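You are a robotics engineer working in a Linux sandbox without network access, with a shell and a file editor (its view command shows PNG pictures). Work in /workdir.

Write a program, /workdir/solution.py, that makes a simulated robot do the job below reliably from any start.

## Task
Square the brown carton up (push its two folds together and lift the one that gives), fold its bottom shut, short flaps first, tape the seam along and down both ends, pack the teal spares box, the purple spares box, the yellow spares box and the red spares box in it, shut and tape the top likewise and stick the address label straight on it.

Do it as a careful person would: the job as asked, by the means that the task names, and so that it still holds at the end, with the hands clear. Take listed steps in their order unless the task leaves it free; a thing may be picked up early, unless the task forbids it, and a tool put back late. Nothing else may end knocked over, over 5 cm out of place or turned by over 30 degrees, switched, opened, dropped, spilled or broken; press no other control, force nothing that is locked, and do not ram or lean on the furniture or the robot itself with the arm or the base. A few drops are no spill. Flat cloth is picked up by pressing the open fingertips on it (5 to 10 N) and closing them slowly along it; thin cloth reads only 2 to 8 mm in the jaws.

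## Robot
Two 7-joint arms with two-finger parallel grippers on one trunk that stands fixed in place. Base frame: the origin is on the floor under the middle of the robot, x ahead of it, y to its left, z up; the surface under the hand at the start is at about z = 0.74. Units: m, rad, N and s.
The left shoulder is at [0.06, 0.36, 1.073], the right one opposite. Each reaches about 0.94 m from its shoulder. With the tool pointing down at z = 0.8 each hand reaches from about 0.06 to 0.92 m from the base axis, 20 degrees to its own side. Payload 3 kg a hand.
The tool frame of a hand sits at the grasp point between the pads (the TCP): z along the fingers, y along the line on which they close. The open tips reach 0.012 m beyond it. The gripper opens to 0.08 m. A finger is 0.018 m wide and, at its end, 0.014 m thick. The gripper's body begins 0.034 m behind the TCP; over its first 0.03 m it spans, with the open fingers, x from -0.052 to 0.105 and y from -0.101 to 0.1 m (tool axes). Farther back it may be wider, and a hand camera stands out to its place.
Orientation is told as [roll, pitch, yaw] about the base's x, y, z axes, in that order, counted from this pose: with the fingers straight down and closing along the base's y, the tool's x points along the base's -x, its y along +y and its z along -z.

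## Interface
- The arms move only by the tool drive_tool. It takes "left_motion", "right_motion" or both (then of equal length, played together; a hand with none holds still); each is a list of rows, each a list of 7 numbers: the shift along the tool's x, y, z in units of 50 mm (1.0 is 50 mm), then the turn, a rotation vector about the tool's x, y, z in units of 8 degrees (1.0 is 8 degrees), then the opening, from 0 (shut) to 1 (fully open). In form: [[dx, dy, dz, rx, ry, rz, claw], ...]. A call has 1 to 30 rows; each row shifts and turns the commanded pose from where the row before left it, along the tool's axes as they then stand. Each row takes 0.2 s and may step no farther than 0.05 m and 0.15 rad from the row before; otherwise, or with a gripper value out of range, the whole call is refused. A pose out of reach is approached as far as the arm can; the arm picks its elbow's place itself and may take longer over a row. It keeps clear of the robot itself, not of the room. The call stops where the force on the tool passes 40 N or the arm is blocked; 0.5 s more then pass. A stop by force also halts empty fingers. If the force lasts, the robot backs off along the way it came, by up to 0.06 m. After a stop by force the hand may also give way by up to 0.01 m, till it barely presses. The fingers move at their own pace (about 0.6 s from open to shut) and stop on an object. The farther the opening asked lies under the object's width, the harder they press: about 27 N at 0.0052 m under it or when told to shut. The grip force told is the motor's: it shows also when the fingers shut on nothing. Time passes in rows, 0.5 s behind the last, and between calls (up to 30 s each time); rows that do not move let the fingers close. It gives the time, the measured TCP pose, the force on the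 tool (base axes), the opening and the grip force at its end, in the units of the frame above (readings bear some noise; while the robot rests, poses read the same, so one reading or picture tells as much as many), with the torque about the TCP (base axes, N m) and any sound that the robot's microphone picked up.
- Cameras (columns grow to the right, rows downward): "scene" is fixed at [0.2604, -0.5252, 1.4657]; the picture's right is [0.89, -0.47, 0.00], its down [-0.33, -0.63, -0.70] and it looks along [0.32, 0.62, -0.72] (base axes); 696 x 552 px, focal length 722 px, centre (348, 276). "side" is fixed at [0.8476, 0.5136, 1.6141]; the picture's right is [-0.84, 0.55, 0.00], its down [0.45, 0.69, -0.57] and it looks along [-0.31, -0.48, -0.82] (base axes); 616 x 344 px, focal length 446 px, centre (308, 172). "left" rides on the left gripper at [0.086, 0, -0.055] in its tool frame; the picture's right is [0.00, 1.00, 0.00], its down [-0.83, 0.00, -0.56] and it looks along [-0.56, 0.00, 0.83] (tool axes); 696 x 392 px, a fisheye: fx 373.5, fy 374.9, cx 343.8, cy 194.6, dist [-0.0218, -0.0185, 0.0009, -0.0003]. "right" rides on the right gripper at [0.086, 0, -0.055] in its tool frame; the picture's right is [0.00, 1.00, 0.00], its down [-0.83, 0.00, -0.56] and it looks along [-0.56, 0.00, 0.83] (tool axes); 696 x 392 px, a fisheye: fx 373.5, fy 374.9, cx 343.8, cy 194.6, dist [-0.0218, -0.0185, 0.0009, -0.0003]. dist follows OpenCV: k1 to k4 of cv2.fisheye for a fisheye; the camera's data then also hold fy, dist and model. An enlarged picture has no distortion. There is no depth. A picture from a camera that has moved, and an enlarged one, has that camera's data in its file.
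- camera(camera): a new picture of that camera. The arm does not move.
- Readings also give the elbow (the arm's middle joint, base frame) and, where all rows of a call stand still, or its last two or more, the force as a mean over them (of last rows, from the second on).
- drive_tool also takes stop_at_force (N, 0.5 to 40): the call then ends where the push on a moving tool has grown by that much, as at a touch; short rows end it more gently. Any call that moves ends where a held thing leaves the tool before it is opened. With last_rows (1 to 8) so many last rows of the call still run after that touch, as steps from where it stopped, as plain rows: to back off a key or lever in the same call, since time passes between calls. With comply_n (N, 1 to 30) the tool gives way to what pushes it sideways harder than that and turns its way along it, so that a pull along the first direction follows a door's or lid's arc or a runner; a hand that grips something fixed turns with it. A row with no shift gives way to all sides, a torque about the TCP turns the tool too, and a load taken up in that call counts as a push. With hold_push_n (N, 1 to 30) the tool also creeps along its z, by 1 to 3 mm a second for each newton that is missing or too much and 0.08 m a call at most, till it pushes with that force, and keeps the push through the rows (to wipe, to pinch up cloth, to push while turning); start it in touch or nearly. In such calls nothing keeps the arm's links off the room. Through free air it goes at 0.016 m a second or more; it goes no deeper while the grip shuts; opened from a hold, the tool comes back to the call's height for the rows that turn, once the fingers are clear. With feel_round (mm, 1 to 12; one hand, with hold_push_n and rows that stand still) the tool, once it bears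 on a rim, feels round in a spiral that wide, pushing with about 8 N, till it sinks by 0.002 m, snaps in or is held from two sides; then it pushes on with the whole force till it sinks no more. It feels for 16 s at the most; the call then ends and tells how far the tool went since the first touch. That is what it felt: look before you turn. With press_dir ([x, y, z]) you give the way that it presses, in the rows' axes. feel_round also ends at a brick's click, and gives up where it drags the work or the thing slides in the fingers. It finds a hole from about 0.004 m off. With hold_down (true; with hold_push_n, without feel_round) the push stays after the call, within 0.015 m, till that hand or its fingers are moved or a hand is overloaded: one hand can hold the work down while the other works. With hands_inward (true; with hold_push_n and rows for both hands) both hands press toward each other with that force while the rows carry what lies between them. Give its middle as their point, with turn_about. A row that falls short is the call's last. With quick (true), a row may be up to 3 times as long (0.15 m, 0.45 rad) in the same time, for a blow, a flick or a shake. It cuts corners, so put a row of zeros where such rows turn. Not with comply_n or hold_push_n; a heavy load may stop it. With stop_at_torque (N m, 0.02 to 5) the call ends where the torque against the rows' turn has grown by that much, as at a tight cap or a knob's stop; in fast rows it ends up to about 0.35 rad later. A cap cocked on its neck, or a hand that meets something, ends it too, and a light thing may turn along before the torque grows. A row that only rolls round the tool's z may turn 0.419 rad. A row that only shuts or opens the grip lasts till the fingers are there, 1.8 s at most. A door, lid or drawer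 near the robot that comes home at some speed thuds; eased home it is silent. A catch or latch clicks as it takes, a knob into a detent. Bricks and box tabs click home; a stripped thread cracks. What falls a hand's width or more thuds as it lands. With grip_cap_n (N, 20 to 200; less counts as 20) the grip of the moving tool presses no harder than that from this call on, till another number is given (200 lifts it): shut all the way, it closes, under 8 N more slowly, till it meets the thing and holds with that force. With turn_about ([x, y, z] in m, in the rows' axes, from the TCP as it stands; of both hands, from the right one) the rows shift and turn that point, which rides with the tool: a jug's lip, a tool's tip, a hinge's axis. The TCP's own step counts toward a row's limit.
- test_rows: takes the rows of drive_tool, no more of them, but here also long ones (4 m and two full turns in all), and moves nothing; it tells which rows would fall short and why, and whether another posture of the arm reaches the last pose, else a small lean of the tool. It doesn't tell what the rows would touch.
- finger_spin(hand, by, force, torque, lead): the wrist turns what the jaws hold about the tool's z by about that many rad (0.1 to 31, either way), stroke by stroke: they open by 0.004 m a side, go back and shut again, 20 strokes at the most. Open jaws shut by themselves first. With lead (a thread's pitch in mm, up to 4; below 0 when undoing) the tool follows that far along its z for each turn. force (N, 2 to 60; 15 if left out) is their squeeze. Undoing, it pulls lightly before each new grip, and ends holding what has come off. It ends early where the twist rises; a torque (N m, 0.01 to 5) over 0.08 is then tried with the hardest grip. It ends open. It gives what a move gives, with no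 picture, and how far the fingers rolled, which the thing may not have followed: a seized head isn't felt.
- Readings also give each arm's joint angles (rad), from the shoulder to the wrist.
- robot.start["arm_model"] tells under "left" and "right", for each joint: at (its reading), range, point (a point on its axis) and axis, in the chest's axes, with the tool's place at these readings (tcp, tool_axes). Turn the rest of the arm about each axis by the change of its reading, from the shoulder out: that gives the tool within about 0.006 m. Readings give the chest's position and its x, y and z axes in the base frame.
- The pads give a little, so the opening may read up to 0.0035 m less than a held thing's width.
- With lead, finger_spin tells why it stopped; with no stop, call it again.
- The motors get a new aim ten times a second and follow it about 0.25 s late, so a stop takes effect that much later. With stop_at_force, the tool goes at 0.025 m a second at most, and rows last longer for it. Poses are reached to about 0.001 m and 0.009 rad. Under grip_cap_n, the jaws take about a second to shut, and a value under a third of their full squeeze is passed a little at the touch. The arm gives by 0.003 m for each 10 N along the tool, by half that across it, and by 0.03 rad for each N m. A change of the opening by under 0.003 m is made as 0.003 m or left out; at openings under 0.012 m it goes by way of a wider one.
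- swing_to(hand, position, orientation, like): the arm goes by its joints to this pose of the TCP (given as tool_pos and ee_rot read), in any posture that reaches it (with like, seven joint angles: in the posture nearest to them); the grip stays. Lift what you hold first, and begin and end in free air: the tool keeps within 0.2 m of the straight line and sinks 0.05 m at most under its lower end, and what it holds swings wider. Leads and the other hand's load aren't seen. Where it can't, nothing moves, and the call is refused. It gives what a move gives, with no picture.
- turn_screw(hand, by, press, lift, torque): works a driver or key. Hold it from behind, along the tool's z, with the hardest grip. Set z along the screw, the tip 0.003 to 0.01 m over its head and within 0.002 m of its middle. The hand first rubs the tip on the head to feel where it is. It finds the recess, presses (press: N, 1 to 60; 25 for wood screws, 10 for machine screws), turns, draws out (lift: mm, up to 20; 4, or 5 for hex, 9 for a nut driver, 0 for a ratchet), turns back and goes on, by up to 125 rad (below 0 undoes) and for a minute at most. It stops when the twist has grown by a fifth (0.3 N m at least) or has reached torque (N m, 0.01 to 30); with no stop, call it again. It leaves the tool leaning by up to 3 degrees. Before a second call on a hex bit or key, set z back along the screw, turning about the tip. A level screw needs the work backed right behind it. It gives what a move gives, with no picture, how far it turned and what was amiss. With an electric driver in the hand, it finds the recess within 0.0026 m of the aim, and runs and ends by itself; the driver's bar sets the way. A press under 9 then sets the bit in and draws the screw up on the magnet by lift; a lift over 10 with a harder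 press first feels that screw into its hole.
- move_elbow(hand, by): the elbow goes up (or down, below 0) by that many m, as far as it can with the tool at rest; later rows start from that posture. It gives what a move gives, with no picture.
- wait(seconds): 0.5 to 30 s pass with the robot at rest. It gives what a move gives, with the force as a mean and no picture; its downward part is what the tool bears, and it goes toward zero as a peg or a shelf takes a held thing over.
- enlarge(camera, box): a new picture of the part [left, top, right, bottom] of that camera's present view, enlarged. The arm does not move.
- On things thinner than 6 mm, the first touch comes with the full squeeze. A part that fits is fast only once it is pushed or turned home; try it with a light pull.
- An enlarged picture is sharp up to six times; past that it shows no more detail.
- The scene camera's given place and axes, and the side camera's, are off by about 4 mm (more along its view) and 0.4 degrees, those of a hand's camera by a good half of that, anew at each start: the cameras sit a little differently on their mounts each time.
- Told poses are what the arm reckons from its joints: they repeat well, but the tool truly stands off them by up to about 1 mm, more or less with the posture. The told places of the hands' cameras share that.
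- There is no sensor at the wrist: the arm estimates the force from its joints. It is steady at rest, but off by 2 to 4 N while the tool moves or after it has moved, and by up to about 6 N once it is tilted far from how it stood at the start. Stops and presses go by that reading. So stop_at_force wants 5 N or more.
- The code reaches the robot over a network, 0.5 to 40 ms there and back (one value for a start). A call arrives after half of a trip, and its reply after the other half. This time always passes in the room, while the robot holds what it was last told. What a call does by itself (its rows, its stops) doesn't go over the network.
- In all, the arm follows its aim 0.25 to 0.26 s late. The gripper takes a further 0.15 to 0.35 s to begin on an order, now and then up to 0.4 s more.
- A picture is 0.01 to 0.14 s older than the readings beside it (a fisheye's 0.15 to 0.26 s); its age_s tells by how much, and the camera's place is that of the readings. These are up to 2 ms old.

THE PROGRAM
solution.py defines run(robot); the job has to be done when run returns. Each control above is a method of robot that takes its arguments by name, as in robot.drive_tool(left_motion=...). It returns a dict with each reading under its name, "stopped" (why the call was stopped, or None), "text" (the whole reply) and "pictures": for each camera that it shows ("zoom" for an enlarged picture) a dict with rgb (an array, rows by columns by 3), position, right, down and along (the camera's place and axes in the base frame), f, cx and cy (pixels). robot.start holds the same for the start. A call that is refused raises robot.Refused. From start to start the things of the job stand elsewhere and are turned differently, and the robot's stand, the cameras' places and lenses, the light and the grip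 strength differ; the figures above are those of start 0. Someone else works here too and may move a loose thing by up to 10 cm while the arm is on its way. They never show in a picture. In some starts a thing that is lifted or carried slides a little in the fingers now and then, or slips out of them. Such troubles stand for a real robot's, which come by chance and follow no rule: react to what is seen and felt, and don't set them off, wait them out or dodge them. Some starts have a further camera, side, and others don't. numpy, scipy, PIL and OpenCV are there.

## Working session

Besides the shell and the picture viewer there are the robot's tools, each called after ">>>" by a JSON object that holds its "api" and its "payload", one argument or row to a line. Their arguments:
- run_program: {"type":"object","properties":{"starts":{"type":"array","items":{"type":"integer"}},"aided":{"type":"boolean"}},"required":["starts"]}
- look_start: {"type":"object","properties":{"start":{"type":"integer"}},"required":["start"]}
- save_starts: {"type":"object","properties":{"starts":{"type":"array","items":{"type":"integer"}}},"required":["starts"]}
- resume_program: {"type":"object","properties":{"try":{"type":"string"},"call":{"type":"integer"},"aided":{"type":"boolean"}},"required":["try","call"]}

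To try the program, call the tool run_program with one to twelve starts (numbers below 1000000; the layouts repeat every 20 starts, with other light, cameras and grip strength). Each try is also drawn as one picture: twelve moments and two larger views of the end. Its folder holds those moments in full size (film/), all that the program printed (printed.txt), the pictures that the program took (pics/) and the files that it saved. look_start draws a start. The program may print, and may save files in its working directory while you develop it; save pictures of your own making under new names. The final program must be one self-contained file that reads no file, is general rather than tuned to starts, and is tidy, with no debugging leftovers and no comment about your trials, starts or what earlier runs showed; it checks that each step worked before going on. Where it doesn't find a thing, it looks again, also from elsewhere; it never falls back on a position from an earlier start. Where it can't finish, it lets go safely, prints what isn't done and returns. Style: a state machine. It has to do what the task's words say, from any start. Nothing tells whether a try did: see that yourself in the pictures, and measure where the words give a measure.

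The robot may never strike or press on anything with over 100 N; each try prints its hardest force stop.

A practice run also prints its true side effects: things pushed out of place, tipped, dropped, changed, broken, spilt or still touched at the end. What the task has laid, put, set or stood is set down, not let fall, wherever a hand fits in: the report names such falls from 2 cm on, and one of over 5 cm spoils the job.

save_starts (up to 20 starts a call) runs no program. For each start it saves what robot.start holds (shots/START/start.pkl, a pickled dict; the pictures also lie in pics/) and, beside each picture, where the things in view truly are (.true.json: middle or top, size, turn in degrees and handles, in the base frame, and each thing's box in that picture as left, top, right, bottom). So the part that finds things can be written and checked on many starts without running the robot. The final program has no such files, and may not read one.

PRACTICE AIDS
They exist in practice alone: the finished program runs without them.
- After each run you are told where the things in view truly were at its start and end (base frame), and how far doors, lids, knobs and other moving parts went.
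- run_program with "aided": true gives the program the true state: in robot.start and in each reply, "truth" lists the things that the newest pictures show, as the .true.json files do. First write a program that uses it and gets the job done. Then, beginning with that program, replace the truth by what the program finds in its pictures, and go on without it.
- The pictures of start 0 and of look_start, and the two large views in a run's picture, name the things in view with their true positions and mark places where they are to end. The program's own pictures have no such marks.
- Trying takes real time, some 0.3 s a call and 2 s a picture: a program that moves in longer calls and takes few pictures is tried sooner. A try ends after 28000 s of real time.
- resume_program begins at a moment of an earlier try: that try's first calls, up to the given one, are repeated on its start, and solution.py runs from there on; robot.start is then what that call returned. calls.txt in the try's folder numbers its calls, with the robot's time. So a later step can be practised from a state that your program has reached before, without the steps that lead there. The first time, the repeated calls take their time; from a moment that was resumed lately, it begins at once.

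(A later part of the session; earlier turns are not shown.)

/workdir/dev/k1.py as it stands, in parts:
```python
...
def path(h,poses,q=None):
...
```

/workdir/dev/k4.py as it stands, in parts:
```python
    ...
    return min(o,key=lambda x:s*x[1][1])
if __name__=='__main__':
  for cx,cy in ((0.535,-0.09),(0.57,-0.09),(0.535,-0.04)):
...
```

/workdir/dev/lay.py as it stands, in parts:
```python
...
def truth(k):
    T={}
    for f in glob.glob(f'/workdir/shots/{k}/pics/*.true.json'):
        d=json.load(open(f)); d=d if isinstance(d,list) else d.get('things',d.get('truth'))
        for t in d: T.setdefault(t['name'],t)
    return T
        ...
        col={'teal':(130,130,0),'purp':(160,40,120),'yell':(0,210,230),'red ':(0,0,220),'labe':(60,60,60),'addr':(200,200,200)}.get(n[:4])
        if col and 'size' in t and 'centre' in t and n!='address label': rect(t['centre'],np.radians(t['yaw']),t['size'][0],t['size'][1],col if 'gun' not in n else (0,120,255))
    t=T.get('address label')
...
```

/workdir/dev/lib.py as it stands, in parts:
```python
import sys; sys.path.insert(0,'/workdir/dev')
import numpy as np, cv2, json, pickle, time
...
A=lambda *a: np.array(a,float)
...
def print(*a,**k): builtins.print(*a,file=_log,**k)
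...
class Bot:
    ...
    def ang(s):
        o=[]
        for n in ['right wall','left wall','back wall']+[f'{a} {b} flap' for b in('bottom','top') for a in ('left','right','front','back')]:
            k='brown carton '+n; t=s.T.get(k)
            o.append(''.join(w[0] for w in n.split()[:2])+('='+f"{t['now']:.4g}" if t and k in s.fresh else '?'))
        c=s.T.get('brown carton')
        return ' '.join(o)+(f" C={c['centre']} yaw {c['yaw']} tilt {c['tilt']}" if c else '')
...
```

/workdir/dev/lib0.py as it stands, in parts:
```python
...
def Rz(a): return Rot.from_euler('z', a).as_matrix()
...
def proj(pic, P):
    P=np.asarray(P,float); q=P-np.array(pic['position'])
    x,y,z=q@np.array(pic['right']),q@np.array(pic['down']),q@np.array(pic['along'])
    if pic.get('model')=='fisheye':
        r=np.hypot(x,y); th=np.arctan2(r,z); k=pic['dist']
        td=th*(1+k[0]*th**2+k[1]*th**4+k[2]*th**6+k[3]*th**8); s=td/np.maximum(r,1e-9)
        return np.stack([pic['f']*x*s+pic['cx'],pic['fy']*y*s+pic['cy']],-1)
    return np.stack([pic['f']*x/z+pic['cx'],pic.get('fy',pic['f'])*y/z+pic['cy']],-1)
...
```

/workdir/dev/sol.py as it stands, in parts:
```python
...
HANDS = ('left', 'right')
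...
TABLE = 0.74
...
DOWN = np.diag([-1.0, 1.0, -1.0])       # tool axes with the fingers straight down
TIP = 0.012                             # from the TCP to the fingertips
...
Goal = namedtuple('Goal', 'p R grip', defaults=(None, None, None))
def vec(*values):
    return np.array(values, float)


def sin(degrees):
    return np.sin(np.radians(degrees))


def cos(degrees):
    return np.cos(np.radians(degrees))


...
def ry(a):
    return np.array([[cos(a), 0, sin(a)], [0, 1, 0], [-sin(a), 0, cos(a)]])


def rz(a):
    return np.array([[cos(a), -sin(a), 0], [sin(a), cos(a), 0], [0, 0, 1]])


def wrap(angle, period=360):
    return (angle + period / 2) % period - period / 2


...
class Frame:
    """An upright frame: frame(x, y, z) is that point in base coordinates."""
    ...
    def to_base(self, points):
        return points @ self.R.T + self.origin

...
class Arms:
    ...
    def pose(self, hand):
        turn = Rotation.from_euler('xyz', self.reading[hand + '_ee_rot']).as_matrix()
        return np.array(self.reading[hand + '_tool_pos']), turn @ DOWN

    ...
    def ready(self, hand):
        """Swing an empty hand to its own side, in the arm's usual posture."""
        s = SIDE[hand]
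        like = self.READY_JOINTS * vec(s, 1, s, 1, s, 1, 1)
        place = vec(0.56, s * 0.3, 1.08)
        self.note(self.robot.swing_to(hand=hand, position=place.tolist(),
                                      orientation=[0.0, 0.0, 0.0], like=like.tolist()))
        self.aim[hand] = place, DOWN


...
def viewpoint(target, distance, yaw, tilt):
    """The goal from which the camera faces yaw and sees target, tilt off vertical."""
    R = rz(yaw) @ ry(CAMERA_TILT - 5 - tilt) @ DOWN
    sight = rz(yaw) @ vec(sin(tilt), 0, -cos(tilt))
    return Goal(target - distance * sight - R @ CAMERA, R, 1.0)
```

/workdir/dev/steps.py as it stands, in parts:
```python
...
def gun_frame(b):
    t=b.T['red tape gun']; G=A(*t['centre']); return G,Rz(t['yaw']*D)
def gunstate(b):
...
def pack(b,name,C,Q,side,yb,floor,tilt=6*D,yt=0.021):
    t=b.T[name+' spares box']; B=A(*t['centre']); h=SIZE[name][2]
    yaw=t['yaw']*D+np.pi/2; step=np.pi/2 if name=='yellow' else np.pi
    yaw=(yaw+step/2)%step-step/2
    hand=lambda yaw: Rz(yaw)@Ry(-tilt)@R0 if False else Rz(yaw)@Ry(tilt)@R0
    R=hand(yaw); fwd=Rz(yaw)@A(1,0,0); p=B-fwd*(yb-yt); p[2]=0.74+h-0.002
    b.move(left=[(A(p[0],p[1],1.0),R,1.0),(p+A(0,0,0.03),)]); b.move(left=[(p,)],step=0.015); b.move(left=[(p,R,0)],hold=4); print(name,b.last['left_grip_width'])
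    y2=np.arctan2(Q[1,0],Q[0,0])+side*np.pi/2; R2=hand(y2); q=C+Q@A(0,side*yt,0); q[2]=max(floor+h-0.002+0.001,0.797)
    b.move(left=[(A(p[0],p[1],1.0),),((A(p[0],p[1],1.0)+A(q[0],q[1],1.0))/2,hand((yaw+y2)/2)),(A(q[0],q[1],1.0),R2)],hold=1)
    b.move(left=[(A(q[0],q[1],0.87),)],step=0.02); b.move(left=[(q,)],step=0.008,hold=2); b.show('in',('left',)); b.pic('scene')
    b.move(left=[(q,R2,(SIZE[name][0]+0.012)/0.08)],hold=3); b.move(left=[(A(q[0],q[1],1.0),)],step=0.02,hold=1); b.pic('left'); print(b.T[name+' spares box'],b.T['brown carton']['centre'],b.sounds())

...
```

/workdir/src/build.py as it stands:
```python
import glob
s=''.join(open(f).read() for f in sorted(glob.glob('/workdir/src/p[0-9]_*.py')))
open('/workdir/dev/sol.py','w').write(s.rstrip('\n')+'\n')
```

View /workdir/v/m.png

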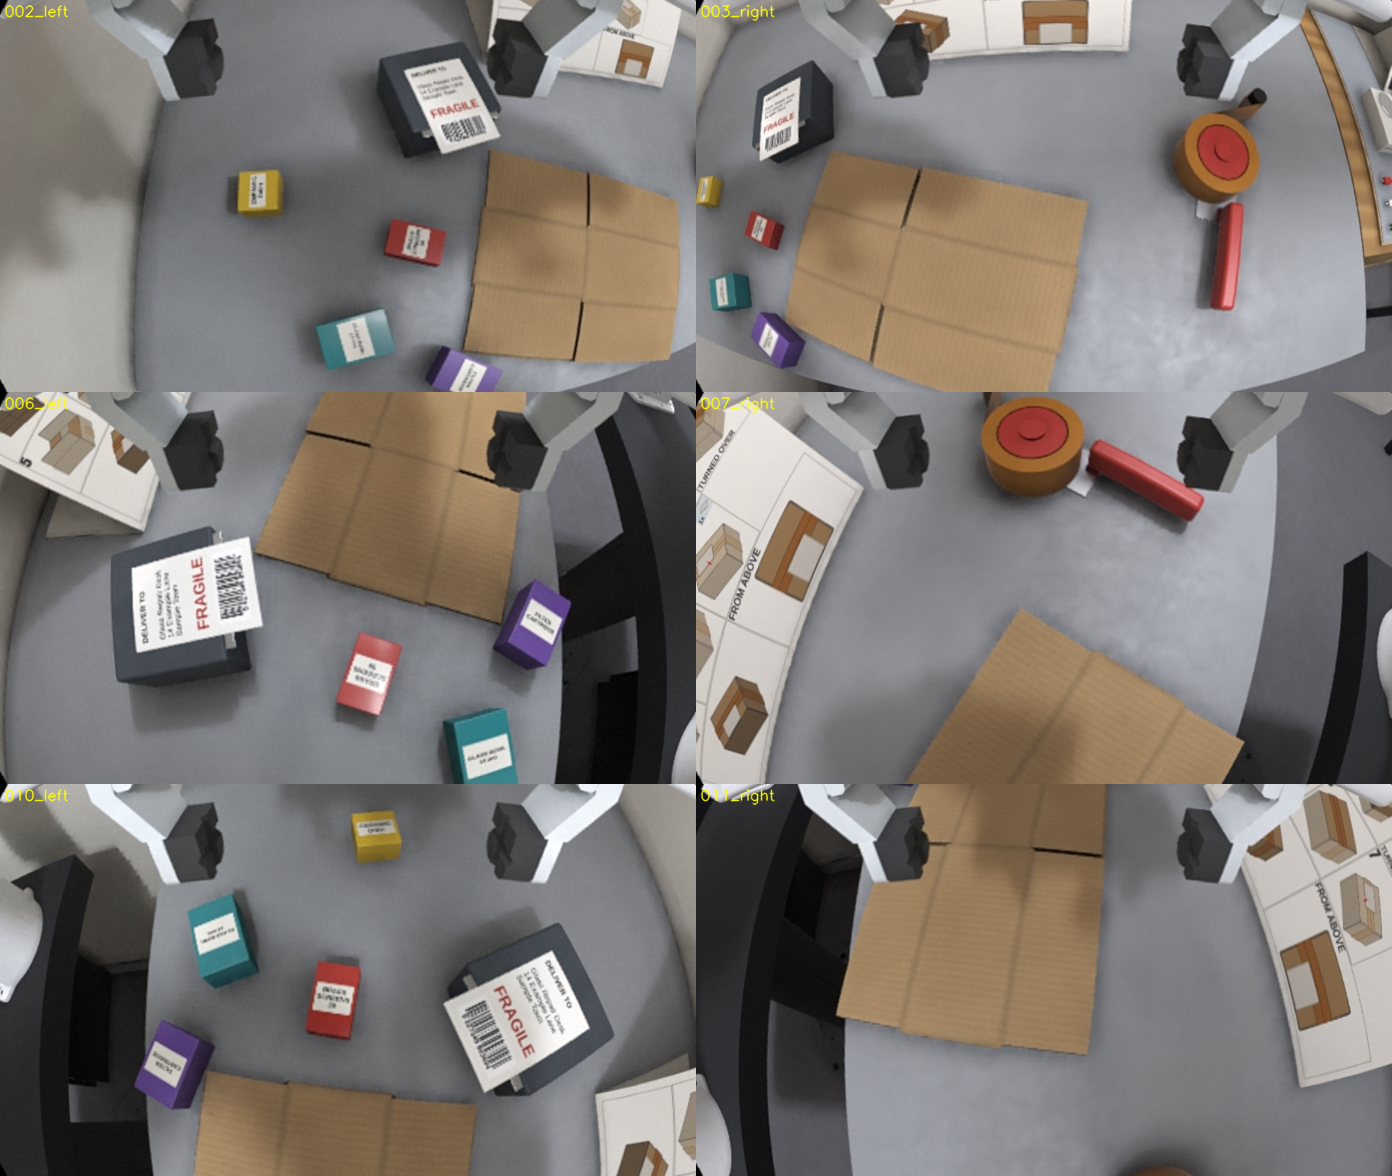

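```bash
cd /workdir; cat > dev/c1.py <<'EOF'
import sys,pickle; sys.path.insert(0,'/workdir/dev')
from lib import *
from lay import truth
for k in (1,2,4,9,15):
    pics,T=pickle.load(open(f'runs/071_start{k}/survey.pkl','rb')); T={**truth(k),**T}
    c=T['brown carton']; Q=Rz((c['yaw']+90)*D); C=A(*c['centre'])
    print('start',k,'gun' ,T.get('red tape gun',{}).get('centre'))
    for h,p in pics:
        im=p['rgb'].astype(float); L=np.log(im+6); a=L[...,0]-L[...,1]; b=L[...,2]-L[...,1]; l=im.mean(2)
        def samp(P):
            uv=proj(p,P); ok=(uv[:,0]>0)&(uv[:,0]<695)&(uv[:,1]>0)&(uv[:,1]<290); uv=uv[ok].round().astype(int)
            return None if len(uv)<len(P)/2 else np.array([np.median(x[uv[:,1],uv[:,0]]) for x in (a,b,l)])
        g=np.stack(np.meshgrid(np.linspace(.42,.76,30),np.linspace(-.5,.5,60)),-1).reshape(-1,2); uv=proj(p,np.c_[g,np.full(len(g),.74)]); ok=(uv[:,0]>0)&(uv[:,0]<695)&(uv[:,1]>0)&(uv[:,1]<290); uv=uv[ok].round().astype(int)
        v=np.stack([x[uv[:,1],uv[:,0]] for x in(a,b,l)],1); v=v[(np.hypot(v[:,0],v[:,1])<0.25)&(v[:,2]>60)]; t=np.median(v,0)
        s=f' {h[0]} tab {t[0]:+.2f} {t[1]:+.2f} {t[2]:.0f}|'
        def rep(n,P):
            v=samp(np.array(P))
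            return '' if v is None else f' {n} {np.degrees(np.arctan2(v[1]-t[1],v[0]-t[0])):.0f}/{np.hypot(*(v[:2]-t[:2])):.2f}/{v[2]/t[2]:.1f}'
        s+=rep('br',[C+Q@A(x,y,0.008) for x in(-.08,0,.08) for y in np.linspace(-.2,.08,6)])
        for n in('teal','purple','yellow','red'):
            b_=T[n+' spares box']; sz=b_['size']; s+=rep(n[:2],[A(*b_['centre'])+Rz(b_['yaw']*D)@A(x*sz[0],y*sz[1],sz[2]/2) for x in(-.3,0,.3) for y in(-.39,.39)])
        b_=T['address label']; s+=rep('lab',[A(*b_['centre'])+Rz(b_['yaw']*D)@A(x,y,0) for x in(-.032,.032) for y in(-.04,0,.04)]); s+=rep('fe',[A(*b_['centre'])+Rz(b_['yaw']*D)@A(x,y,0) for x in(-.05,.05) for y in(0,.02,.04)])
        g=T.get('red tape gun')
        if g: s+=rep('or',[A(*g['centre'])+Rz(g['yaw']*D)@A(.033+.046*np.cos(x),.008+.046*np.sin(x),.029) for x in range(6)]); s+=rep('ha',[A(*g['centre'])+Rz(g['yaw']*D)@A(x,-.017,.012) for x in(-.12,-.1,-.08)])
        print(s)
EOF
python3 dev/c1.py
```

```text
start 1 gun [0.613, -0.422, 0.769]
 l tab +0.00 +0.00 99| br -59/0.38/1.0 te 178/0.24/1.5 pu 63/0.63/0.8 ye -80/1.18/1.1 re -7/0.90/0.7
 r tab -0.04 +0.01 125| br -58/0.38/1.0 te 178/0.78/0.9 pu 63/0.63/0.8 ye -77/0.72/1.1 re -7/0.78/0.7 or -62/0.86/0.9 ha -1/0.55/1.3
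 l tab -0.01 +0.00 112| te 179/0.52/0.8 pu 65/0.40/1.1 ye -81/1.21/1.1 re -7/0.99/0.7 lab -71/0.03/2.0 fe 135/0.07/0.6
 r tab -0.05 +0.02 156|
 l tab +0.00 -0.01 98| te 179/0.78/0.8 pu 64/0.56/0.9 ye -81/1.24/1.1 re -6/0.86/0.8 lab -63/0.02/2.2 fe 125/0.08/0.6
 r tab -0.05 +0.02 167| br -58/0.38/0.9
start 2 gun [0.662, -0.431, 0.769]
 l tab +0.06 -0.03 115| br -59/0.37/1.2 te 177/0.20/1.7 pu 62/0.66/0.8 ye -80/1.14/0.9 re -2/0.38/1.5
 r tab +0.06 -0.02 122| br -59/0.38/1.1 te 179/0.80/0.9 pu 62/0.65/0.7 ye -78/0.83/0.9 re -7/0.94/0.8 lab -75/0.05/1.7 or -62/0.84/1.0 ha -4/0.73/1.1
 l tab +0.06 -0.03 116| te 177/0.45/0.9 pu 63/0.52/0.9 re -6/0.96/0.7 lab -121/0.01/1.9 fe 124/0.08/0.6
 r tab +0.05 -0.01 166| br -58/0.40/0.8
 l tab +0.07 -0.04 103| te 179/0.72/0.9 pu 63/0.55/0.9 ye -80/1.06/1.3 re -7/0.96/0.7 lab -165/0.02/2.3 fe 130/0.07/0.7
 r tab +0.06 -0.01 128| br -57/0.40/0.8
start 4 gun [0.613, -0.419, 0.769]
 l tab -0.01 +0.02 125| br -59/0.37/1.1 te 179/0.44/0.9 pu 66/0.46/1.0 ye -80/1.06/1.0 re -6/0.85/0.7 lab -59/0.04/1.8
 r tab -0.01 +0.03 133| br -58/0.37/1.0 te 180/0.42/0.8 pu 65/0.57/0.8 ye -75/0.36/1.1 re -7/0.76/0.6 lab -61/0.04/1.6 fe 114/0.04/0.6 or -61/0.87/0.8 ha -1/0.53/1.2
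 l tab -0.02 +0.03 130| te 178/0.83/0.8 pu 64/0.67/0.8 re -4/0.56/1.0 lab -58/0.04/1.9 fe 127/0.07/0.6
 r tab -0.01 +0.03 138|
 l tab -0.01 +0.02 108| te 177/0.71/1.0 pu 63/0.68/0.8 re -8/1.00/0.8 lab -55/0.04/2.0 fe 129/0.08/0.7
 r tab -0.01 +0.03 128|
start 9 gun [0.546, -0.454, 0.769]
 l tab +0.05 -0.04 117| br -58/0.36/1.2 pu 68/0.28/1.4 ye -73/0.44/1.6 re -8/0.91/0.6 lab -64/0.03/1.9 fe 133/0.07/0.5
 r tab +0.01 +0.00 94| br -59/0.37/1.2 te 177/0.34/1.0 pu 63/0.58/0.9 ye -76/0.53/1.1 re -8/0.35/0.8 lab -105/0.02/1.3 fe 141/0.02/0.5 or -61/0.80/1.0 ha -3/0.90/0.9
 l tab +0.04 -0.03 119| te 178/0.89/0.8 pu 66/0.41/0.9 ye -80/1.06/1.2 re -7/0.90/0.8 lab -76/0.03/1.8 fe 126/0.05/0.6
 r tab +0.01 +0.01 115| br -59/0.39/1.0
 l tab +0.05 -0.05 102| te 177/0.73/1.0 pu 64/0.68/0.9 ye -79/0.92/1.2 re -7/0.97/0.8 lab -64/0.03/1.9 fe 126/0.08/0.6
 r tab +0.01 +0.01 128| br -58/0.37/1.0
start 15 gun [0.617, -0.388, 0.769]
 l tab +0.03 -0.02 98| br -56/0.39/1.2 te 179/0.58/0.8 pu 62/0.61/0.7 ye -76/0.75/1.0 re -8/0.96/0.5 lab -55/0.03/2.0 fe 145/0.07/0.6
 r tab +0.00 +0.01 104| br -57/0.39/1.0 te 179/0.83/0.6 pu 63/0.61/0.6 ye -79/0.97/0.9 re -8/0.79/0.5 lab -66/0.04/1.5 fe 122/0.07/0.4 or -62/0.88/0.9 ha -3/0.46/1.4
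 l tab +0.03 -0.02 106| te 176/0.19/1.3 pu 65/0.60/0.9 ye -81/1.10/1.2 re -6/0.94/0.7 lab -69/0.03/2.0 fe 125/0.08/0.6
 r tab -0.01 +0.02 154| br -57/0.41/0.7
 l tab +0.03 -0.03 95| te 174/0.15/1.5 pu 64/0.65/0.9 ye -79/0.97/1.1 re -8/0.96/0.8 lab -78/0.03/2.0 fe 131/0.06/0.6
 r tab -0.01 +0.02 140| br -57/0.40/0.8
```

```bash
cd /workdir; cat > dev/c2.py <<'EOF'
import sys,pickle; sys.path.insert(0,'/workdir/dev')
from lib import *
def ortho(p,C,Q,xr,yr,z,res):
    xs=np.arange(xr[0],xr[1],res); ys=np.arange(yr[1],yr[0],-res); X,Y=np.meshgrid(xs,ys)
    P=np.stack([X,Y,0*X],-1)@Q.T+A(C[0],C[1],z); uv=proj(p,P).astype(np.float32)
    im=cv2.remap(p['rgb'],uv[...,0],uv[...,1],cv2.INTER_CUBIC)[...,::-1].copy()
    for x in np.arange(np.ceil(xr[0]/.02)*.02,xr[1],.02): u=int(round((x-xr[0])/res)); cv2.line(im,(u,0),(u,8),(0,255,255)); cv2.putText(im,f'{x*100:.0f}',(u-6,20),0,.35,(0,255,255))
    for y in np.arange(np.ceil(yr[0]/.02)*.02,yr[1],.02): v=int(round((yr[1]-y)/res)); cv2.line(im,(0,v),(8,v),(0,255,255)); cv2.putText(im,f'{y*100:.0f}',(10,v+4),0,.35,(0,255,255))
    return im
if __name__=='__main__':
  rows=[]
  for k in (15,2):
    pics,T=pickle.load(open(f'runs/071_start{k}/survey.pkl','rb')); g=T['red tape gun']
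    rows.append(np.hstack([ortho(pics[i][1],g['centre'],Rz(g['yaw']*D),(-.18,.18),(-.09,.09),z,.0005) for i,z in((3,.798),(3,.781))]))
  cv2.imwrite('v/m.png',np.vstack(rows))
EOF
python3 dev/c2.py
```

```text
(no output)
```

View /workdir/v/m.png

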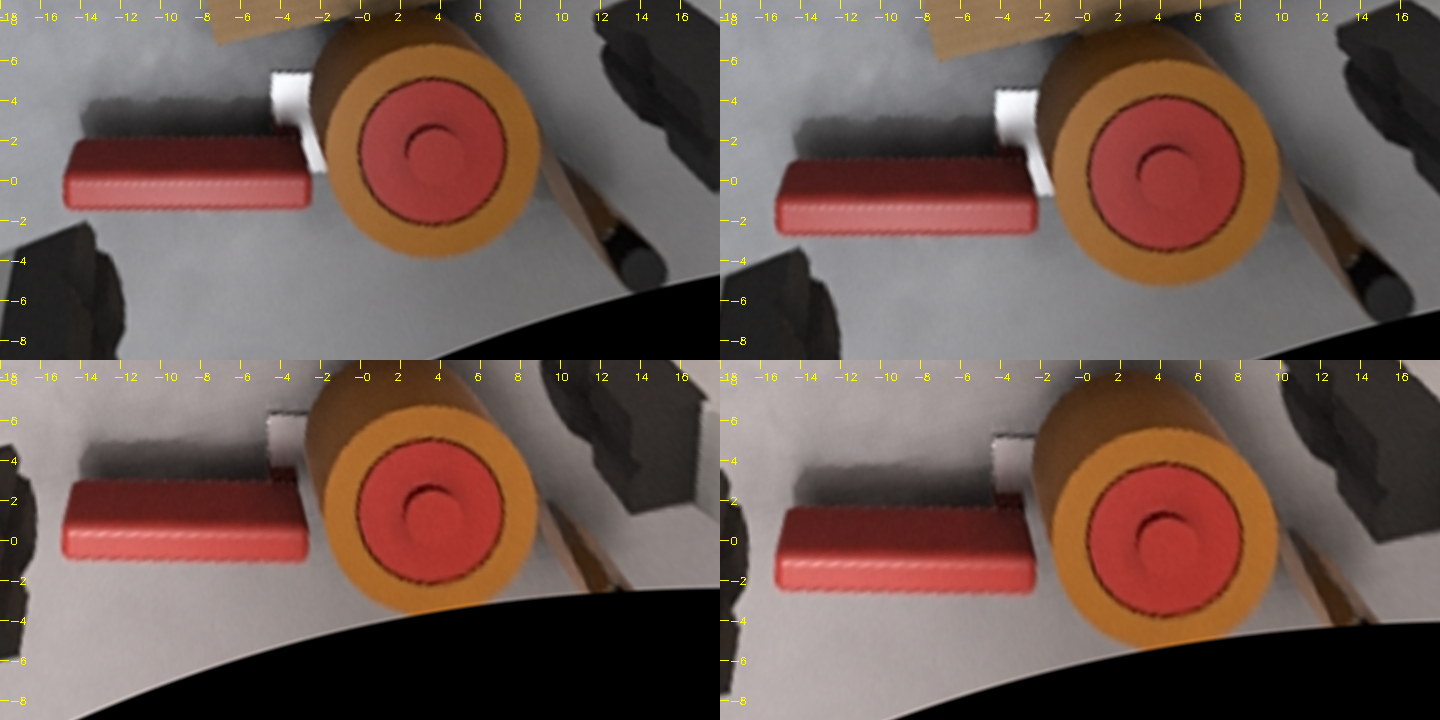

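```bash
cd /workdir/src; cat > p2_vision.py <<'EOF'
# -------------------------------------------------------------------- vision

CAMERA = vec(0.086, 0.0, -0.055)        # a hand's camera in its tool frame
CAMERA_TILT = 34.3

COLOURS = {                             # hue, its tolerance, least and most saturation
    'brown': (-58, 13, 0.20, 0.70),
    'orange': (-62, 9, 0.62, 9.0),
    'yellow': (-79, 9, 0.30, 9.0),
    'red': (-5, 20, 0.20, 9.0),
    'teal': (178, 25, 0.12, 9.0),
    'purple': (64, 22, 0.18, 9.0),
}

CELL = 0.004                            # the grid on which things are searched
GRID = np.stack(np.meshgrid(np.arange(0.05, 1.15, CELL), np.arange(-0.85, 0.85, CELL),
                            indexing='ij'), -1)
BORDER = 50                             # cells round the grid that hold no thing's middle


def viewpoint(target, distance, yaw, tilt):
    """The goal from which the camera faces yaw and sees target, tilt off vertical."""
    R = rz(yaw) @ ry(CAMERA_TILT - 5 - tilt) @ DOWN
    sight = rz(yaw) @ vec(sin(tilt), 0, -cos(tilt))
    return Goal(target - distance * sight - R @ CAMERA, R, 1.0)


def sample(image, uv):
    maps = uv.reshape(len(uv), -1, 2).astype(np.float32)
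    found = cv2.remap(image, maps, None, cv2.INTER_LINEAR, borderValue=0)
    return found.reshape(uv.shape[:-1] + image.shape[2:])


def prism(outline, low, high):
    """The side faces of an upright prism; with four corners, its ends too."""
    below, above = (np.c_[outline, np.full(len(outline), z)] for z in (low, high))
    sides = np.stack([below, np.roll(below, 1, 0), np.roll(above, 1, 0), above], 1)
    return np.concatenate([sides, [below, above]]) if len(outline) == 4 else sides


def rectangle(x0, x1, y0, y1):
    return np.array([[x0, y0], [x1, y0], [x1, y1], [x0, y1]])


def circle(centre, radius, count=24):
    angles = np.linspace(0, 360, count, endpoint=False)
    return centre[:2] + radius * np.c_[cos(angles), sin(angles)]


def level(outline, z):
    return np.c_[outline, np.full(len(outline), z)]


class Eye:
    """A hand's camera: how it sits on its mount, and how it renders grey."""

    spread = vec(0.0025, 0.0025, 0.003, 0.25, 0.25, 0.25)

    def __init__(self):
        self.values = np.zeros(6)
        self.prior = np.zeros(6)
        self.grey = None


class View:
    """One picture of a hand's camera."""

    def __init__(self, picture, eye, pose, width):
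        self.picture, self.eye = picture, eye
        self.rgb = picture['rgb'].astype(np.float32)
        self.axes = np.array([picture[k] for k in ('right', 'down', 'along')]).T
        self.open = np.zeros(self.rgb.shape[:2], np.float32)
        self.open[3:-3, 3:-3] = 1
        for s in (1, -1):
            finger = prism(rectangle(-0.013, 0.014, s * (width / 2 - 0.004),
                                     s * (width / 2 + 0.028)), -0.034, TIP + 0.004)
            self.open *= 1 - self.cover(finger @ pose[1].T + pose[0])
        shades = np.log(cv2.GaussianBlur(self.rgb, (0, 0), 0.8) + 6)
        if eye.grey is None:
            eye.grey = self.table_shade(shades)
        red, green, blue = np.moveaxis(shades - eye.grey, -1, 0)
        self.hue = np.degrees(np.arctan2(blue - green, red - green))
        self.saturation = np.hypot(blue - green, red - green)
        self.light = np.minimum(np.minimum(red, green), blue)
        self.masks = {}

    def table_shade(self, shades):
        uv = self.project(level(GRID[90:180:2, 90:340:2].reshape(-1, 2), TABLE))
        found = sample(shades, uv[sample(self.open, uv) > 0.99])
        tint = np.ptp(found, axis=1)
        return np.median(found[tint < np.percentile(tint, 25) + 0.08], axis=0)

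    def project(self, points):
        pic, mount = self.picture, self.eye.values
        q = (points - pic['position']) @ self.axes - mount[:3]
        q = q - np.cross(np.radians(mount[3:]), q)
        radius = np.maximum(np.hypot(q[..., 0], q[..., 1]), 1e-9)
        angle = np.minimum(np.arctan2(radius, q[..., 2]), 1.4)
        angle = angle * np.polyval(np.r_[pic['dist'][::-1], 1], angle ** 2)
        scale = (angle / radius)[..., None] * (pic['f'], pic['fy'])
        return q[..., :2] * scale + (pic['cx'], pic['cy'])

    def cover(self, faces):
        """Where in the picture these faces lie."""
        steps = np.linspace(0, 1, 6, endpoint=False)[:, None]
        rims = faces[:, :, None] + steps * (np.roll(faces, -1, 1) - faces)[:, :, None]
        covered = np.zeros(self.rgb.shape[:2], np.uint8)
        for rim in self.project(rims.reshape(len(faces), -1, 3)):
            cv2.fillPoly(covered, [np.round(rim * 16).astype(np.int32)], 1, shift=4)
        return covered.astype(np.float32)

    def mask(self, colour):
        """How much each pixel has this colour: 1 or more where it has."""
        if colour not in self.masks:
            if colour == 'white':
                mask = self.light / 0.3
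            elif colour == 'dark':
                mask = np.clip(-self.light / 0.35, 0, 1) * (self.saturation < 0.2)
            else:
                hue, tolerance, least, most = COLOURS[colour]
                mask = ((abs(wrap(self.hue - hue)) < tolerance)
                        & (self.saturation > least) & (self.saturation < most))
            self.masks[colour] = mask.astype(np.float32)
        return self.masks[colour]


def share(views, colour, points):
    """For each point, the share of the views showing it that show this colour there."""
    hits, seen = 0.0, 0.0
    for view in views:
        uv = view.project(points)
        shown = sample(view.open, uv)
        hits = hits + shown * np.clip(sample(view.mask(colour), uv), 0, 1)
        seen = seen + shown
    return np.where(seen > 0.5, hits / np.maximum(seen, 0.5), np.nan)


class Thing:
    """A solid on the table. Its values are x, y, yaw and those that shape it."""

    yaws = np.arange(-90, 90, 5)
    shape = ()                          # (usual value, spread) of the further values

    def __init__(self, x=0.0, y=0.0, yaw=0.0):
        self.values = vec(x, y, yaw, *[usual for usual, _ in self.shape])
        self.prior = self.values.copy()
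        self.spread = vec(0.02, 0.02, 10, *[spread for _, spread in self.shape])
        self.support = 0.0              # the share of its outline that was found

    @property
    def frame(self):
        return Frame(*self.values[:3])

    def parts(self):
        """[(colour, faces)] in its own frame."""
        raise NotImplementedError

    def marks(self):
        """[(colour, points)]: where it shows which colour, to search by."""
        raise NotImplementedError

    def search(self, views, near=None, within=0.13):
        """Move to where the marks agree best with the views; return how well."""
        maps, marks = {}, []
        for colour, points in self.marks():
            for point in points:
                key = colour, round(point[2] / 0.005) * 0.005
                if key not in maps:
                    plane = np.dstack([GRID, np.full(GRID.shape[:2], TABLE + key[1])])
                    found = share(views, colour, plane[::2, ::2])
                    maps[key] = cv2.resize(np.nan_to_num(found, nan=0.4).astype(np.float32),
                                           GRID.shape[1::-1])
                marks.append((maps[key], point))
        places = GRID[BORDER:-BORDER, BORDER:-BORDER] - CELL / 2
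        rows, columns = places.shape[:2]
        allowed = 1 if near is None else np.linalg.norm(places - near[:2], axis=-1) < within
        best = -1.0
        for yaw in self.yaws:
            total = np.zeros((rows, columns), np.float32)
            for found, point in marks:
                i, j = np.round(rz(yaw) @ point / CELL).astype(int)[:2] + BORDER
                total += found[i:i + rows, j:j + columns]
            total = cv2.blur(total, (3, 3)) * allowed / len(marks)
            cell = np.unravel_index(total.argmax(), total.shape)
            if total[cell] > best:
                best = total[cell]
                self.values[:3] = self.prior[:3] = *places[cell], yaw
        return best


class Outline:
    """Points of one part's outline, matched to the edges that a view shows."""

    def __init__(self, thing, part, view, reach):
        self.thing, self.part, self.view = thing, part, view
        colour, faces = thing.parts()[part]
        faces = thing.frame.to_base(faces)
        corners = faces.shape[1]
        ends = view.project(faces)
        counts = (np.linalg.norm(np.roll(ends, -1, 1) - ends, axis=-1) // 6 + 1).astype(int)
        self.first = np.repeat(np.arange(counts.size), counts.ravel())
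        self.second = self.first // corners * corners + (self.first + 1) % corners
        self.along = np.concatenate([(np.arange(n) + 0.5) / n for n in counts.ravel()])[:, None]
        uv = self.pixels()
        run = self.pixels(0.01) - uv
        normal = run[:, ::-1] * (1, -1) / (np.linalg.norm(run, axis=1, keepdims=True) + 1e-9)
        covered = view.cover(faces)
        ahead, behind = (sample(covered, uv + 2.5 * s * normal) for s in (1, -1))
        self.normal = normal * np.sign(behind - ahead)[:, None]
        lines = uv[:, None] + np.arange(-reach - 3, reach + 4)[:, None] * self.normal[:, None]
        shown = (abs(behind - ahead) > 0.9) & (sample(view.open, lines).min(axis=1) > 0.99)
        self.shown = int(shown.sum())
        profile = sample(view.mask(colour), lines)
        n = 2 * reach + 1
        fall = sum(profile[:, k:k + n] - profile[:, k + 4:k + 4 + n] for k in range(3)) / 3
        offsets = np.arange(-reach, reach + 1)
        nearness = np.minimum(fall, 1) + 0.1 * fall - 0.25 * abs(offsets) / (reach + 3)
        self.edge = uv + offsets[nearness.argmax(axis=1), None] * self.normal
        for _ in range(2):
            self.edge = self.edge + self.halfway(self.edge)[:, None] * self.normal
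        keep = shown & (fall.max(axis=1) > 0.5)
        for name in ('first', 'second', 'along', 'normal', 'edge'):
            setattr(self, name, getattr(self, name)[keep])

    def halfway(self, uv):
        """How far out from uv the colour is halfway between inside and outside."""
        line = uv[:, None] + np.linspace(-2.5, 2.5, 11)[:, None] * self.normal[:, None]
        shades = sample(self.view.rgb, line)
        shades = shades - shades[:, -1:]
        inside = shades[:, :1]
        amount = (shades * inside).sum(-1) / ((inside ** 2).sum(-1) + 1e-3)
        return 5.5 * np.clip(amount, 0, 1).mean(axis=1) - 2.75

    def pixels(self, further=0.0):
        corners = self.thing.frame.to_base(self.thing.parts()[self.part][1]).reshape(-1, 3)
        a, b = corners[self.first], corners[self.second]
        return self.view.project(a + (self.along + further) * (b - a))

    def errors(self):
        return ((self.pixels() - self.edge) * self.normal).sum(axis=1)


def fit(things, views, eyes=(), reaches=(12, 6, 3, 3)):
    """Fit the things' outlines to the views, and with eyes, the cameras' mounts too."""
    unknowns = [(owner, k) for owner in (*things, *eyes) for k in range(len(owner.values))]
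    for reach in reaches:
        outlines = [Outline(thing, part, view, reach) for thing in things
                    for part in range(len(thing.parts())) for view in views]
        matched = [outline for outline in outlines if len(outline.edge)]
        for _ in range(2 if matched else 0):
            errors = [outline.errors() for outline in matched]
            slopes = []
            for owner, k in unknowns:
                owner.values[k] += 0.01 * owner.spread[k]
                slopes.append(np.concatenate([
                    o.errors() - e if owner in (o.thing, o.view.eye) else 0 * e
                    for o, e in zip(matched, errors)]) / 0.01)
                owner.values[k] -= 0.01 * owner.spread[k]
            slopes, errors = np.array(slopes), np.concatenate(errors)
            weights = 0.3 / (1 + (errors / (0.35 * reach)) ** 2)
            pull = vec(*[(o.prior[k] - o.values[k]) / o.spread[k] for o, k in unknowns])
            steps = np.linalg.solve((slopes * weights) @ slopes.T + np.eye(len(unknowns)),
                                    pull - slopes @ (weights * errors))
            for (owner, k), step in zip(unknowns, steps):
                owner.values[k] += step * owner.spread[k]
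    for thing in things:
        own = [outline for outline in outlines if outline.thing is thing]
        hits = sum((abs(o.errors()) < 2).sum() for o in own if len(o.edge))
        thing.support = hits / max(sum(o.shown for o in own), 20)


EOF
cat > p3_things.py <<'EOF'
# -------------------------------------------------------------------- things

HALF_LENGTH, HALF_WIDTH = 0.112, 0.082  # to the middle of the carton's walls
HALF_HEIGHT = 0.0515                    # to the hinges of the long flaps
SHORT_DROP = 0.004                      # the short flaps are hinged this much lower
FLAP = 0.08
BOARD = 0.0035
BOX_SIZES = {'teal': (0.075, 0.05, 0.04), 'purple': (0.07, 0.046, 0.042),
             'yellow': (0.048, 0.048, 0.032), 'red': (0.065, 0.04, 0.025)}
LABEL_SIZE = (0.114, 0.076)
FEEDER_HEIGHT = 0.075
HANDLE_GRIP = vec(-0.045, -0.017, 0.029)    # in the frame of the gun as it lies
ROLL = vec(0.033, 0.008, 0.029)
ROLLER = vec(0.141, -0.050, 0.029)
BLADE = vec(0.130, -0.0245, 0.029)
ROLLER_RADIUS = 0.0125


def rim(x, y, z, count=3):
    """Points along the sides of a level rectangle with half sizes x and y."""
    corners = rectangle(-x, x, -y, y)
    steps = np.arange(count)[:, None, None] / count
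    return level((corners + steps * (np.roll(corners, 1, 0) - corners)).reshape(-1, 2), z)


class FlatCarton(Thing):
    """The carton as it comes; its folds lie at y = +-0.19."""

    yaws = np.arange(-60, 61, 3)

    def parts(self):
        panels = [(0.0505, -0.1915, 0.1915, 0.0105), (0.1315, -0.188, 0.027, 0.012),
                  (0.1275, 0.033, 0.188, 0.009), (0.1315, -0.027, 0.188, 0.0035)]
        return [('brown', np.array([level(rectangle(-x, x, y0, y1), z)
                                    for x, y0, y1, z in panels]))]

    def marks(self):
        return [('brown', rim(0.122, 0.182, 0.01, 8))]


class Box(Thing):
    """A spares box; its size is along x, y and z."""

    yaws = np.arange(-90, 90, 10)

    def __init__(self, colour, size):
        super().__init__()
        self.colour, self.size = colour, vec(*size)

    def parts(self):
        x, y, z = self.size
        return [(self.colour, prism(rectangle(-x / 2, x / 2, -y / 2, y / 2), 0, z))]

    def marks(self):
        x, y, z = self.size
        return [(self.colour, rim(x / 2 - 0.005, y / 2 - 0.003, z - 0.004))]


class Label(Thing):
    """The label on its feeder; x points from its free end into the feeder."""

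    yaws = np.arange(-180, 180, 6)

    def parts(self):
        x, y = LABEL_SIZE
        return [('white', level(rectangle(-x / 2, x / 2, -y / 2, y / 2), FEEDER_HEIGHT)[None])]

    def marks(self):
        around = [(x, y) for x in (-0.01, 0.02, 0.05, 0.075) for y in (-0.048, 0.048)]
        around += [(0.072, y) for y in (-0.025, 0, 0.025)]
        return [('white', rim(0.051, 0.033, FEEDER_HEIGHT)),
                ('dark', level(np.array(around), FEEDER_HEIGHT))]


class Gun(Thing):
    """The tape gun on its side; x points from its handle to its roller."""

    yaws = np.arange(-180, 180, 5)
    dims = (0.0545, 0.005, 0.053, 0.037, 0.054, -0.152, -0.024, 0.0095, 0.013, 0.045)

    def parts(self):
        r, z0, z1, hr, hz, x0, x1, w, h0, h1 = self.values[3:] if self.shape else self.dims
        y = HANDLE_GRIP[1]
        roll = circle(ROLL, r)
        return [('orange', np.concatenate([prism(roll, z0, z1), fan(roll, z1)])),
                ('red', level(circle(ROLL, hr), hz)[None]),
                ('red', prism(rectangle(x0, x1, y - w, y + w), h0, h1))]

    def marks(self):
        handle = np.c_[np.linspace(-0.145, -0.035, 8), np.full(8, HANDLE_GRIP[1])]
        return [('orange', level(circle(ROLL, 0.046, 10), 0.055)),
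                ('red', level(circle(ROLL, 0.028, 6), 0.055)), ('red', level(handle, 0.04))]


def fan(outline, z):
    """A level polygon as four-cornered faces."""
    rim_, middle = level(outline, z), level(outline * 0 + outline.mean(axis=0), z)
    return np.stack([rim_, np.roll(rim_, 1, 0), middle, middle], 1)


EOF
python3 build.py; cd ..; cat > dev/v1.py <<'EOF'
import sys,pickle,time; sys.path.insert(0,'/workdir/dev')
from sol import *
from lay import truth
np.set_printoptions(precision=4,suppress=True,linewidth=200)
def toolpose(p):
    ax=np.array([p[k] for k in('right','down','along')]).T; c,s=cos(34.3),sin(34.3)
    M=np.array([[0,1,0],[-c,0,-s],[-s,0,c]]).T; R=ax@M.T; return np.array(p['position'])-R@CAMERA,R
def draw(v,things):
    im=cv2.resize(v.picture['rgb'][...,::-1],None,fx=2,fy=2,interpolation=cv2.INTER_CUBIC); im[cv2.resize(v.open,None,fx=2,fy=2)<.5]//=2
    for t in things:
        for k in range(len(t.parts())):
            o=Outline(t,k,v,3)
            if len(o.edge):
                for a,e in zip(o.pixels(),o.errors()): cv2.circle(im,tuple(np.round(a*2+.5).astype(int)),1,(0,255,0) if abs(e)<.7 else (0,0,255) if e>0 else (255,0,0),-1)
    return im[::-1,::-1]
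def err(t,T):
    if isinstance(t,FlatCarton): c=T['brown carton']; yaw=c['yaw']+90; P=vec(*c['centre'])+rz(yaw)@vec(0,-.08,0); per=360; n='flat'
    elif isinstance(t,Box): c=T[t.colour+' spares box']; yaw=c['yaw']+90; P=vec(*c['centre']); per=90 if t.colour=='yellow' else 180; n=t.colour[:2]
    elif isinstance(t,Label): c=T['address label']; yaw=c['yaw']+90; P=vec(*c['centre']); per=360; n='lab'
    else: c=T['red tape gun']; yaw=c['yaw']; P=vec(*c['centre']); per=360; n='gun'
    d=(t.values[:2]-P[:2])*1000
    return f'{n} {d[0]:+.1f} {d[1]:+.1f} {wrap(t.values[2]-yaw,per):+.1f} s{t.support:.2f}'
if __name__=='__main__':
  Gun.shape=tuple((d,0.003) for d in Gun.dims)
  for k in (1,2,4,9,15):
    pics,T=pickle.load(open(f'runs/071_start{k}/survey.pkl','rb')); T={**truth(k),**T}
    t0=time.time(); eyes={h:Eye() for h in HANDS}; views=[View(p,eyes[h],toolpose(p),.08) for h,p in pics]
    things=[FlatCarton(),Label(),Gun()]+[Box(c,s) for c,s in BOX_SIZES.items()]
    sc=[t.search(views,*((vec(.57,.3),.36) if isinstance(t,Box) else ())) for t in things]; t1=time.time()
    print(k,'coarse',np.round(sc,2),' | '.join(err(t,T)[:-6] for t in things))
    fit(things,views,eyes.values(),(12,8,5,3,3)); print('  fit',' | '.join(err(t,T) for t in things),f'{t1-t0:.1f}s {time.time()-t1:.1f}s')
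    print('  ',*[np.round(e.values*[1e3,1e3,1e3,1,1,1],2) for e in eyes.values()],things[2].values[3:])
    if k==4: cv2.imwrite('v/m.png',np.vstack([draw(views[i],things) for i in (1,4)]))
EOF
python3 dev/v1.py
```

```text
Traceback (most recent call last):
  File "/workdir/dev/v1.py", line 29, in <module>
    sc=[t.search(views,*((vec(.57,.3),.36) if isinstance(t,Box) else ())) for t in things]; t1=time.time()
        ~~~~~~~~^^^^^^^^^^^^^^^^^^^^^^^^^^^^^^^^^^^^^^^^^^^^^^^^^^^^^^^^^
  File "/workdir/dev/sol.py", line 379, in search
    total += found[i:i + rows, j:j + columns]
ValueError: operands could not be broadcast together with shapes (175,325) (0,325) (175,325) 
```

```bash
cd /workdir; sed -i 's/^BORDER = 50 /BORDER = 56 /' src/p2_vision.py; python3 src/build.py; python3 dev/v1.py
```

```text
1 coarse [0.88 0.9  0.9  0.78 0.65 0.81 0.74] flat -2.7 -1.6 -1.0 | lab -2.0 -2.0 -2.0 | gun -1.0 +2.0 -3.0 | te -2.0 -1.0 +3.0 | pu -5.0 -2.0 -5.0 | ye -4.0 -2.0 +3.0 | re +1.0 -4.0 +13.0
  fit flat +1.0 +0.0 -0.3 s0.87 | lab +0.1 +0.6 -0.3 s1.00 | gun +4.9 +1.5 -0.2 s0.76 | te +0.0 +0.0 +0.2 s0.97 | pu +0.7 +0.2 -0.4 s0.93 | ye +0.7 +0.6 -0.1 s0.97 | re +0.3 +0.2 +0.4 s0.99 0.5s 1.0s
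   [-0.22 -0.11  1.69 -0.15 -0.04 -0.46] [-3.92  0.8   2.64 -0.04  0.68 -0.17] [ 0.0539  0.0062  0.0533  0.038   0.0525 -0.1554 -0.0259  0.0088  0.0134  0.0456]
2 coarse [0.86 0.81 0.92 0.76 0.68 0.74 0.68] flat -2.4 -1.8 +1.0 | lab -5.0 -1.0 +1.0 | gun -2.0 +3.0 -1.0 | te -2.0 -4.0 +13.0 | pu -3.0 -4.0 +8.0 | ye -5.0 -6.0 +5.0 | re -3.0 -4.0 +5.0
  fit flat +0.8 +0.7 +0.2 s0.85 | lab +1.2 +0.8 +0.5 s1.00 | gun +4.7 +0.6 +0.1 s0.80 | te -0.1 -0.3 -0.2 s0.95 | pu +0.7 +0.8 +0.7 s0.95 | ye -0.7 +0.7 -0.1 s0.97 | re -0.1 -0.7 +0.6 s0.95 0.5s 1.0s
   [ 1.63  1.   -3.35 -0.24  0.28 -0.25] [-0.9  -1.47  1.98 -0.65 -0.01 -0.45] [ 0.0544  0.006   0.0537  0.0387  0.0534 -0.1581 -0.0268  0.0092  0.0145  0.0453]
4 coarse [0.88 0.85 0.92 0.75 0.75 0.85 0.73] flat -1.4 -2.7 +0.0 | lab -2.0 -2.0 +0.0 | gun -1.0 +3.0 -3.0 | te +0.0 -7.0 -5.0 | pu +2.0 -5.0 -3.0 | ye -2.0 -5.0 -3.0 | re +1.0 -2.0 -6.0
  fit flat +0.2 +0.5 -0.2 s0.92 | lab +0.2 +1.1 +0.0 s1.00 | gun +2.6 +0.9 +0.6 s0.77 | te -0.5 -0.2 +0.7 s0.97 | pu -0.0 +0.2 -0.1 s0.95 | ye +0.2 +0.3 -0.9 s1.00 | re +0.0 +0.1 -0.2 s0.99 0.5s 1.0s
   [ 0.95 -0.32  3.71 -0.05  0.18  0.15] [ 0.92 -1.48 -2.73  0.16  0.2  -0.02] [ 0.0532  0.0069  0.0552  0.0379  0.0549 -0.1545 -0.0269  0.0092  0.0143  0.0464]
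9 coarse [0.8  0.89 0.85 0.81 0.66 0.61 0.77] flat -3.0 -7.0 +0.0 | lab -4.0 -5.0 +0.0 | gun +2.0 -2.0 +2.0 | te +0.0 -6.0 -16.0 | pu +2.0 -3.0 -7.0 | ye +1.0 -8.0 -6.0 | re -1.0 -7.0 -1.0
  fit flat -0.2 -0.7 -0.2 s0.89 | lab +0.2 -0.5 +0.5 s0.97 | gun +2.9 +0.7 +0.5 s0.72 | te -1.0 -1.9 +1.0 s0.97 | pu +0.1 -2.2 +0.9 s0.90 | ye -0.2 -2.0 +0.3 s0.80 | re -1.0 -1.1 +0.8 s0.96 0.4s 1.0s
   [-0.46 -1.11  1.54 -0.37  0.48 -0.31] [ 0.52 -1.61 -0.79 -0.23  0.48  0.07] [ 0.0543  0.0055  0.0537  0.0385  0.0534 -0.1549 -0.0252  0.0088  0.0141  0.0461]
15 coarse [0.9  0.82 0.9  0.66 0.69 0.69 0.69] flat -3.3 -3.5 +1.0 | lab -5.0 -4.0 +5.0 | gun +3.0 +0.0 +2.0 | te -2.0 -1.0 -1.0 | pu -4.0 -3.0 +7.0 | ye -2.0 -4.0 +5.0 | re -3.0 -5.0 -6.0
  fit flat +0.2 +0.5 -0.4 s0.83 | lab +0.3 +0.2 +0.4 s1.00 | gun +5.8 +1.8 +0.6 s0.80 | te +0.4 -0.7 +0.0 s0.96 | pu -0.7 -0.6 +0.6 s0.95 | ye -0.4 -1.4 +0.0 s0.94 | re -0.6 -1.0 +0.2 s0.92 0.4s 1.1s
   [ 0.98  1.5  -2.1   0.12  0.47 -0.03] [ 1.75  0.09  3.62 -0.29 -0.17  0.11] [ 0.0541  0.0076  0.0528  0.0383  0.0524 -0.1565 -0.0271  0.0093  0.0135  0.0454]
```

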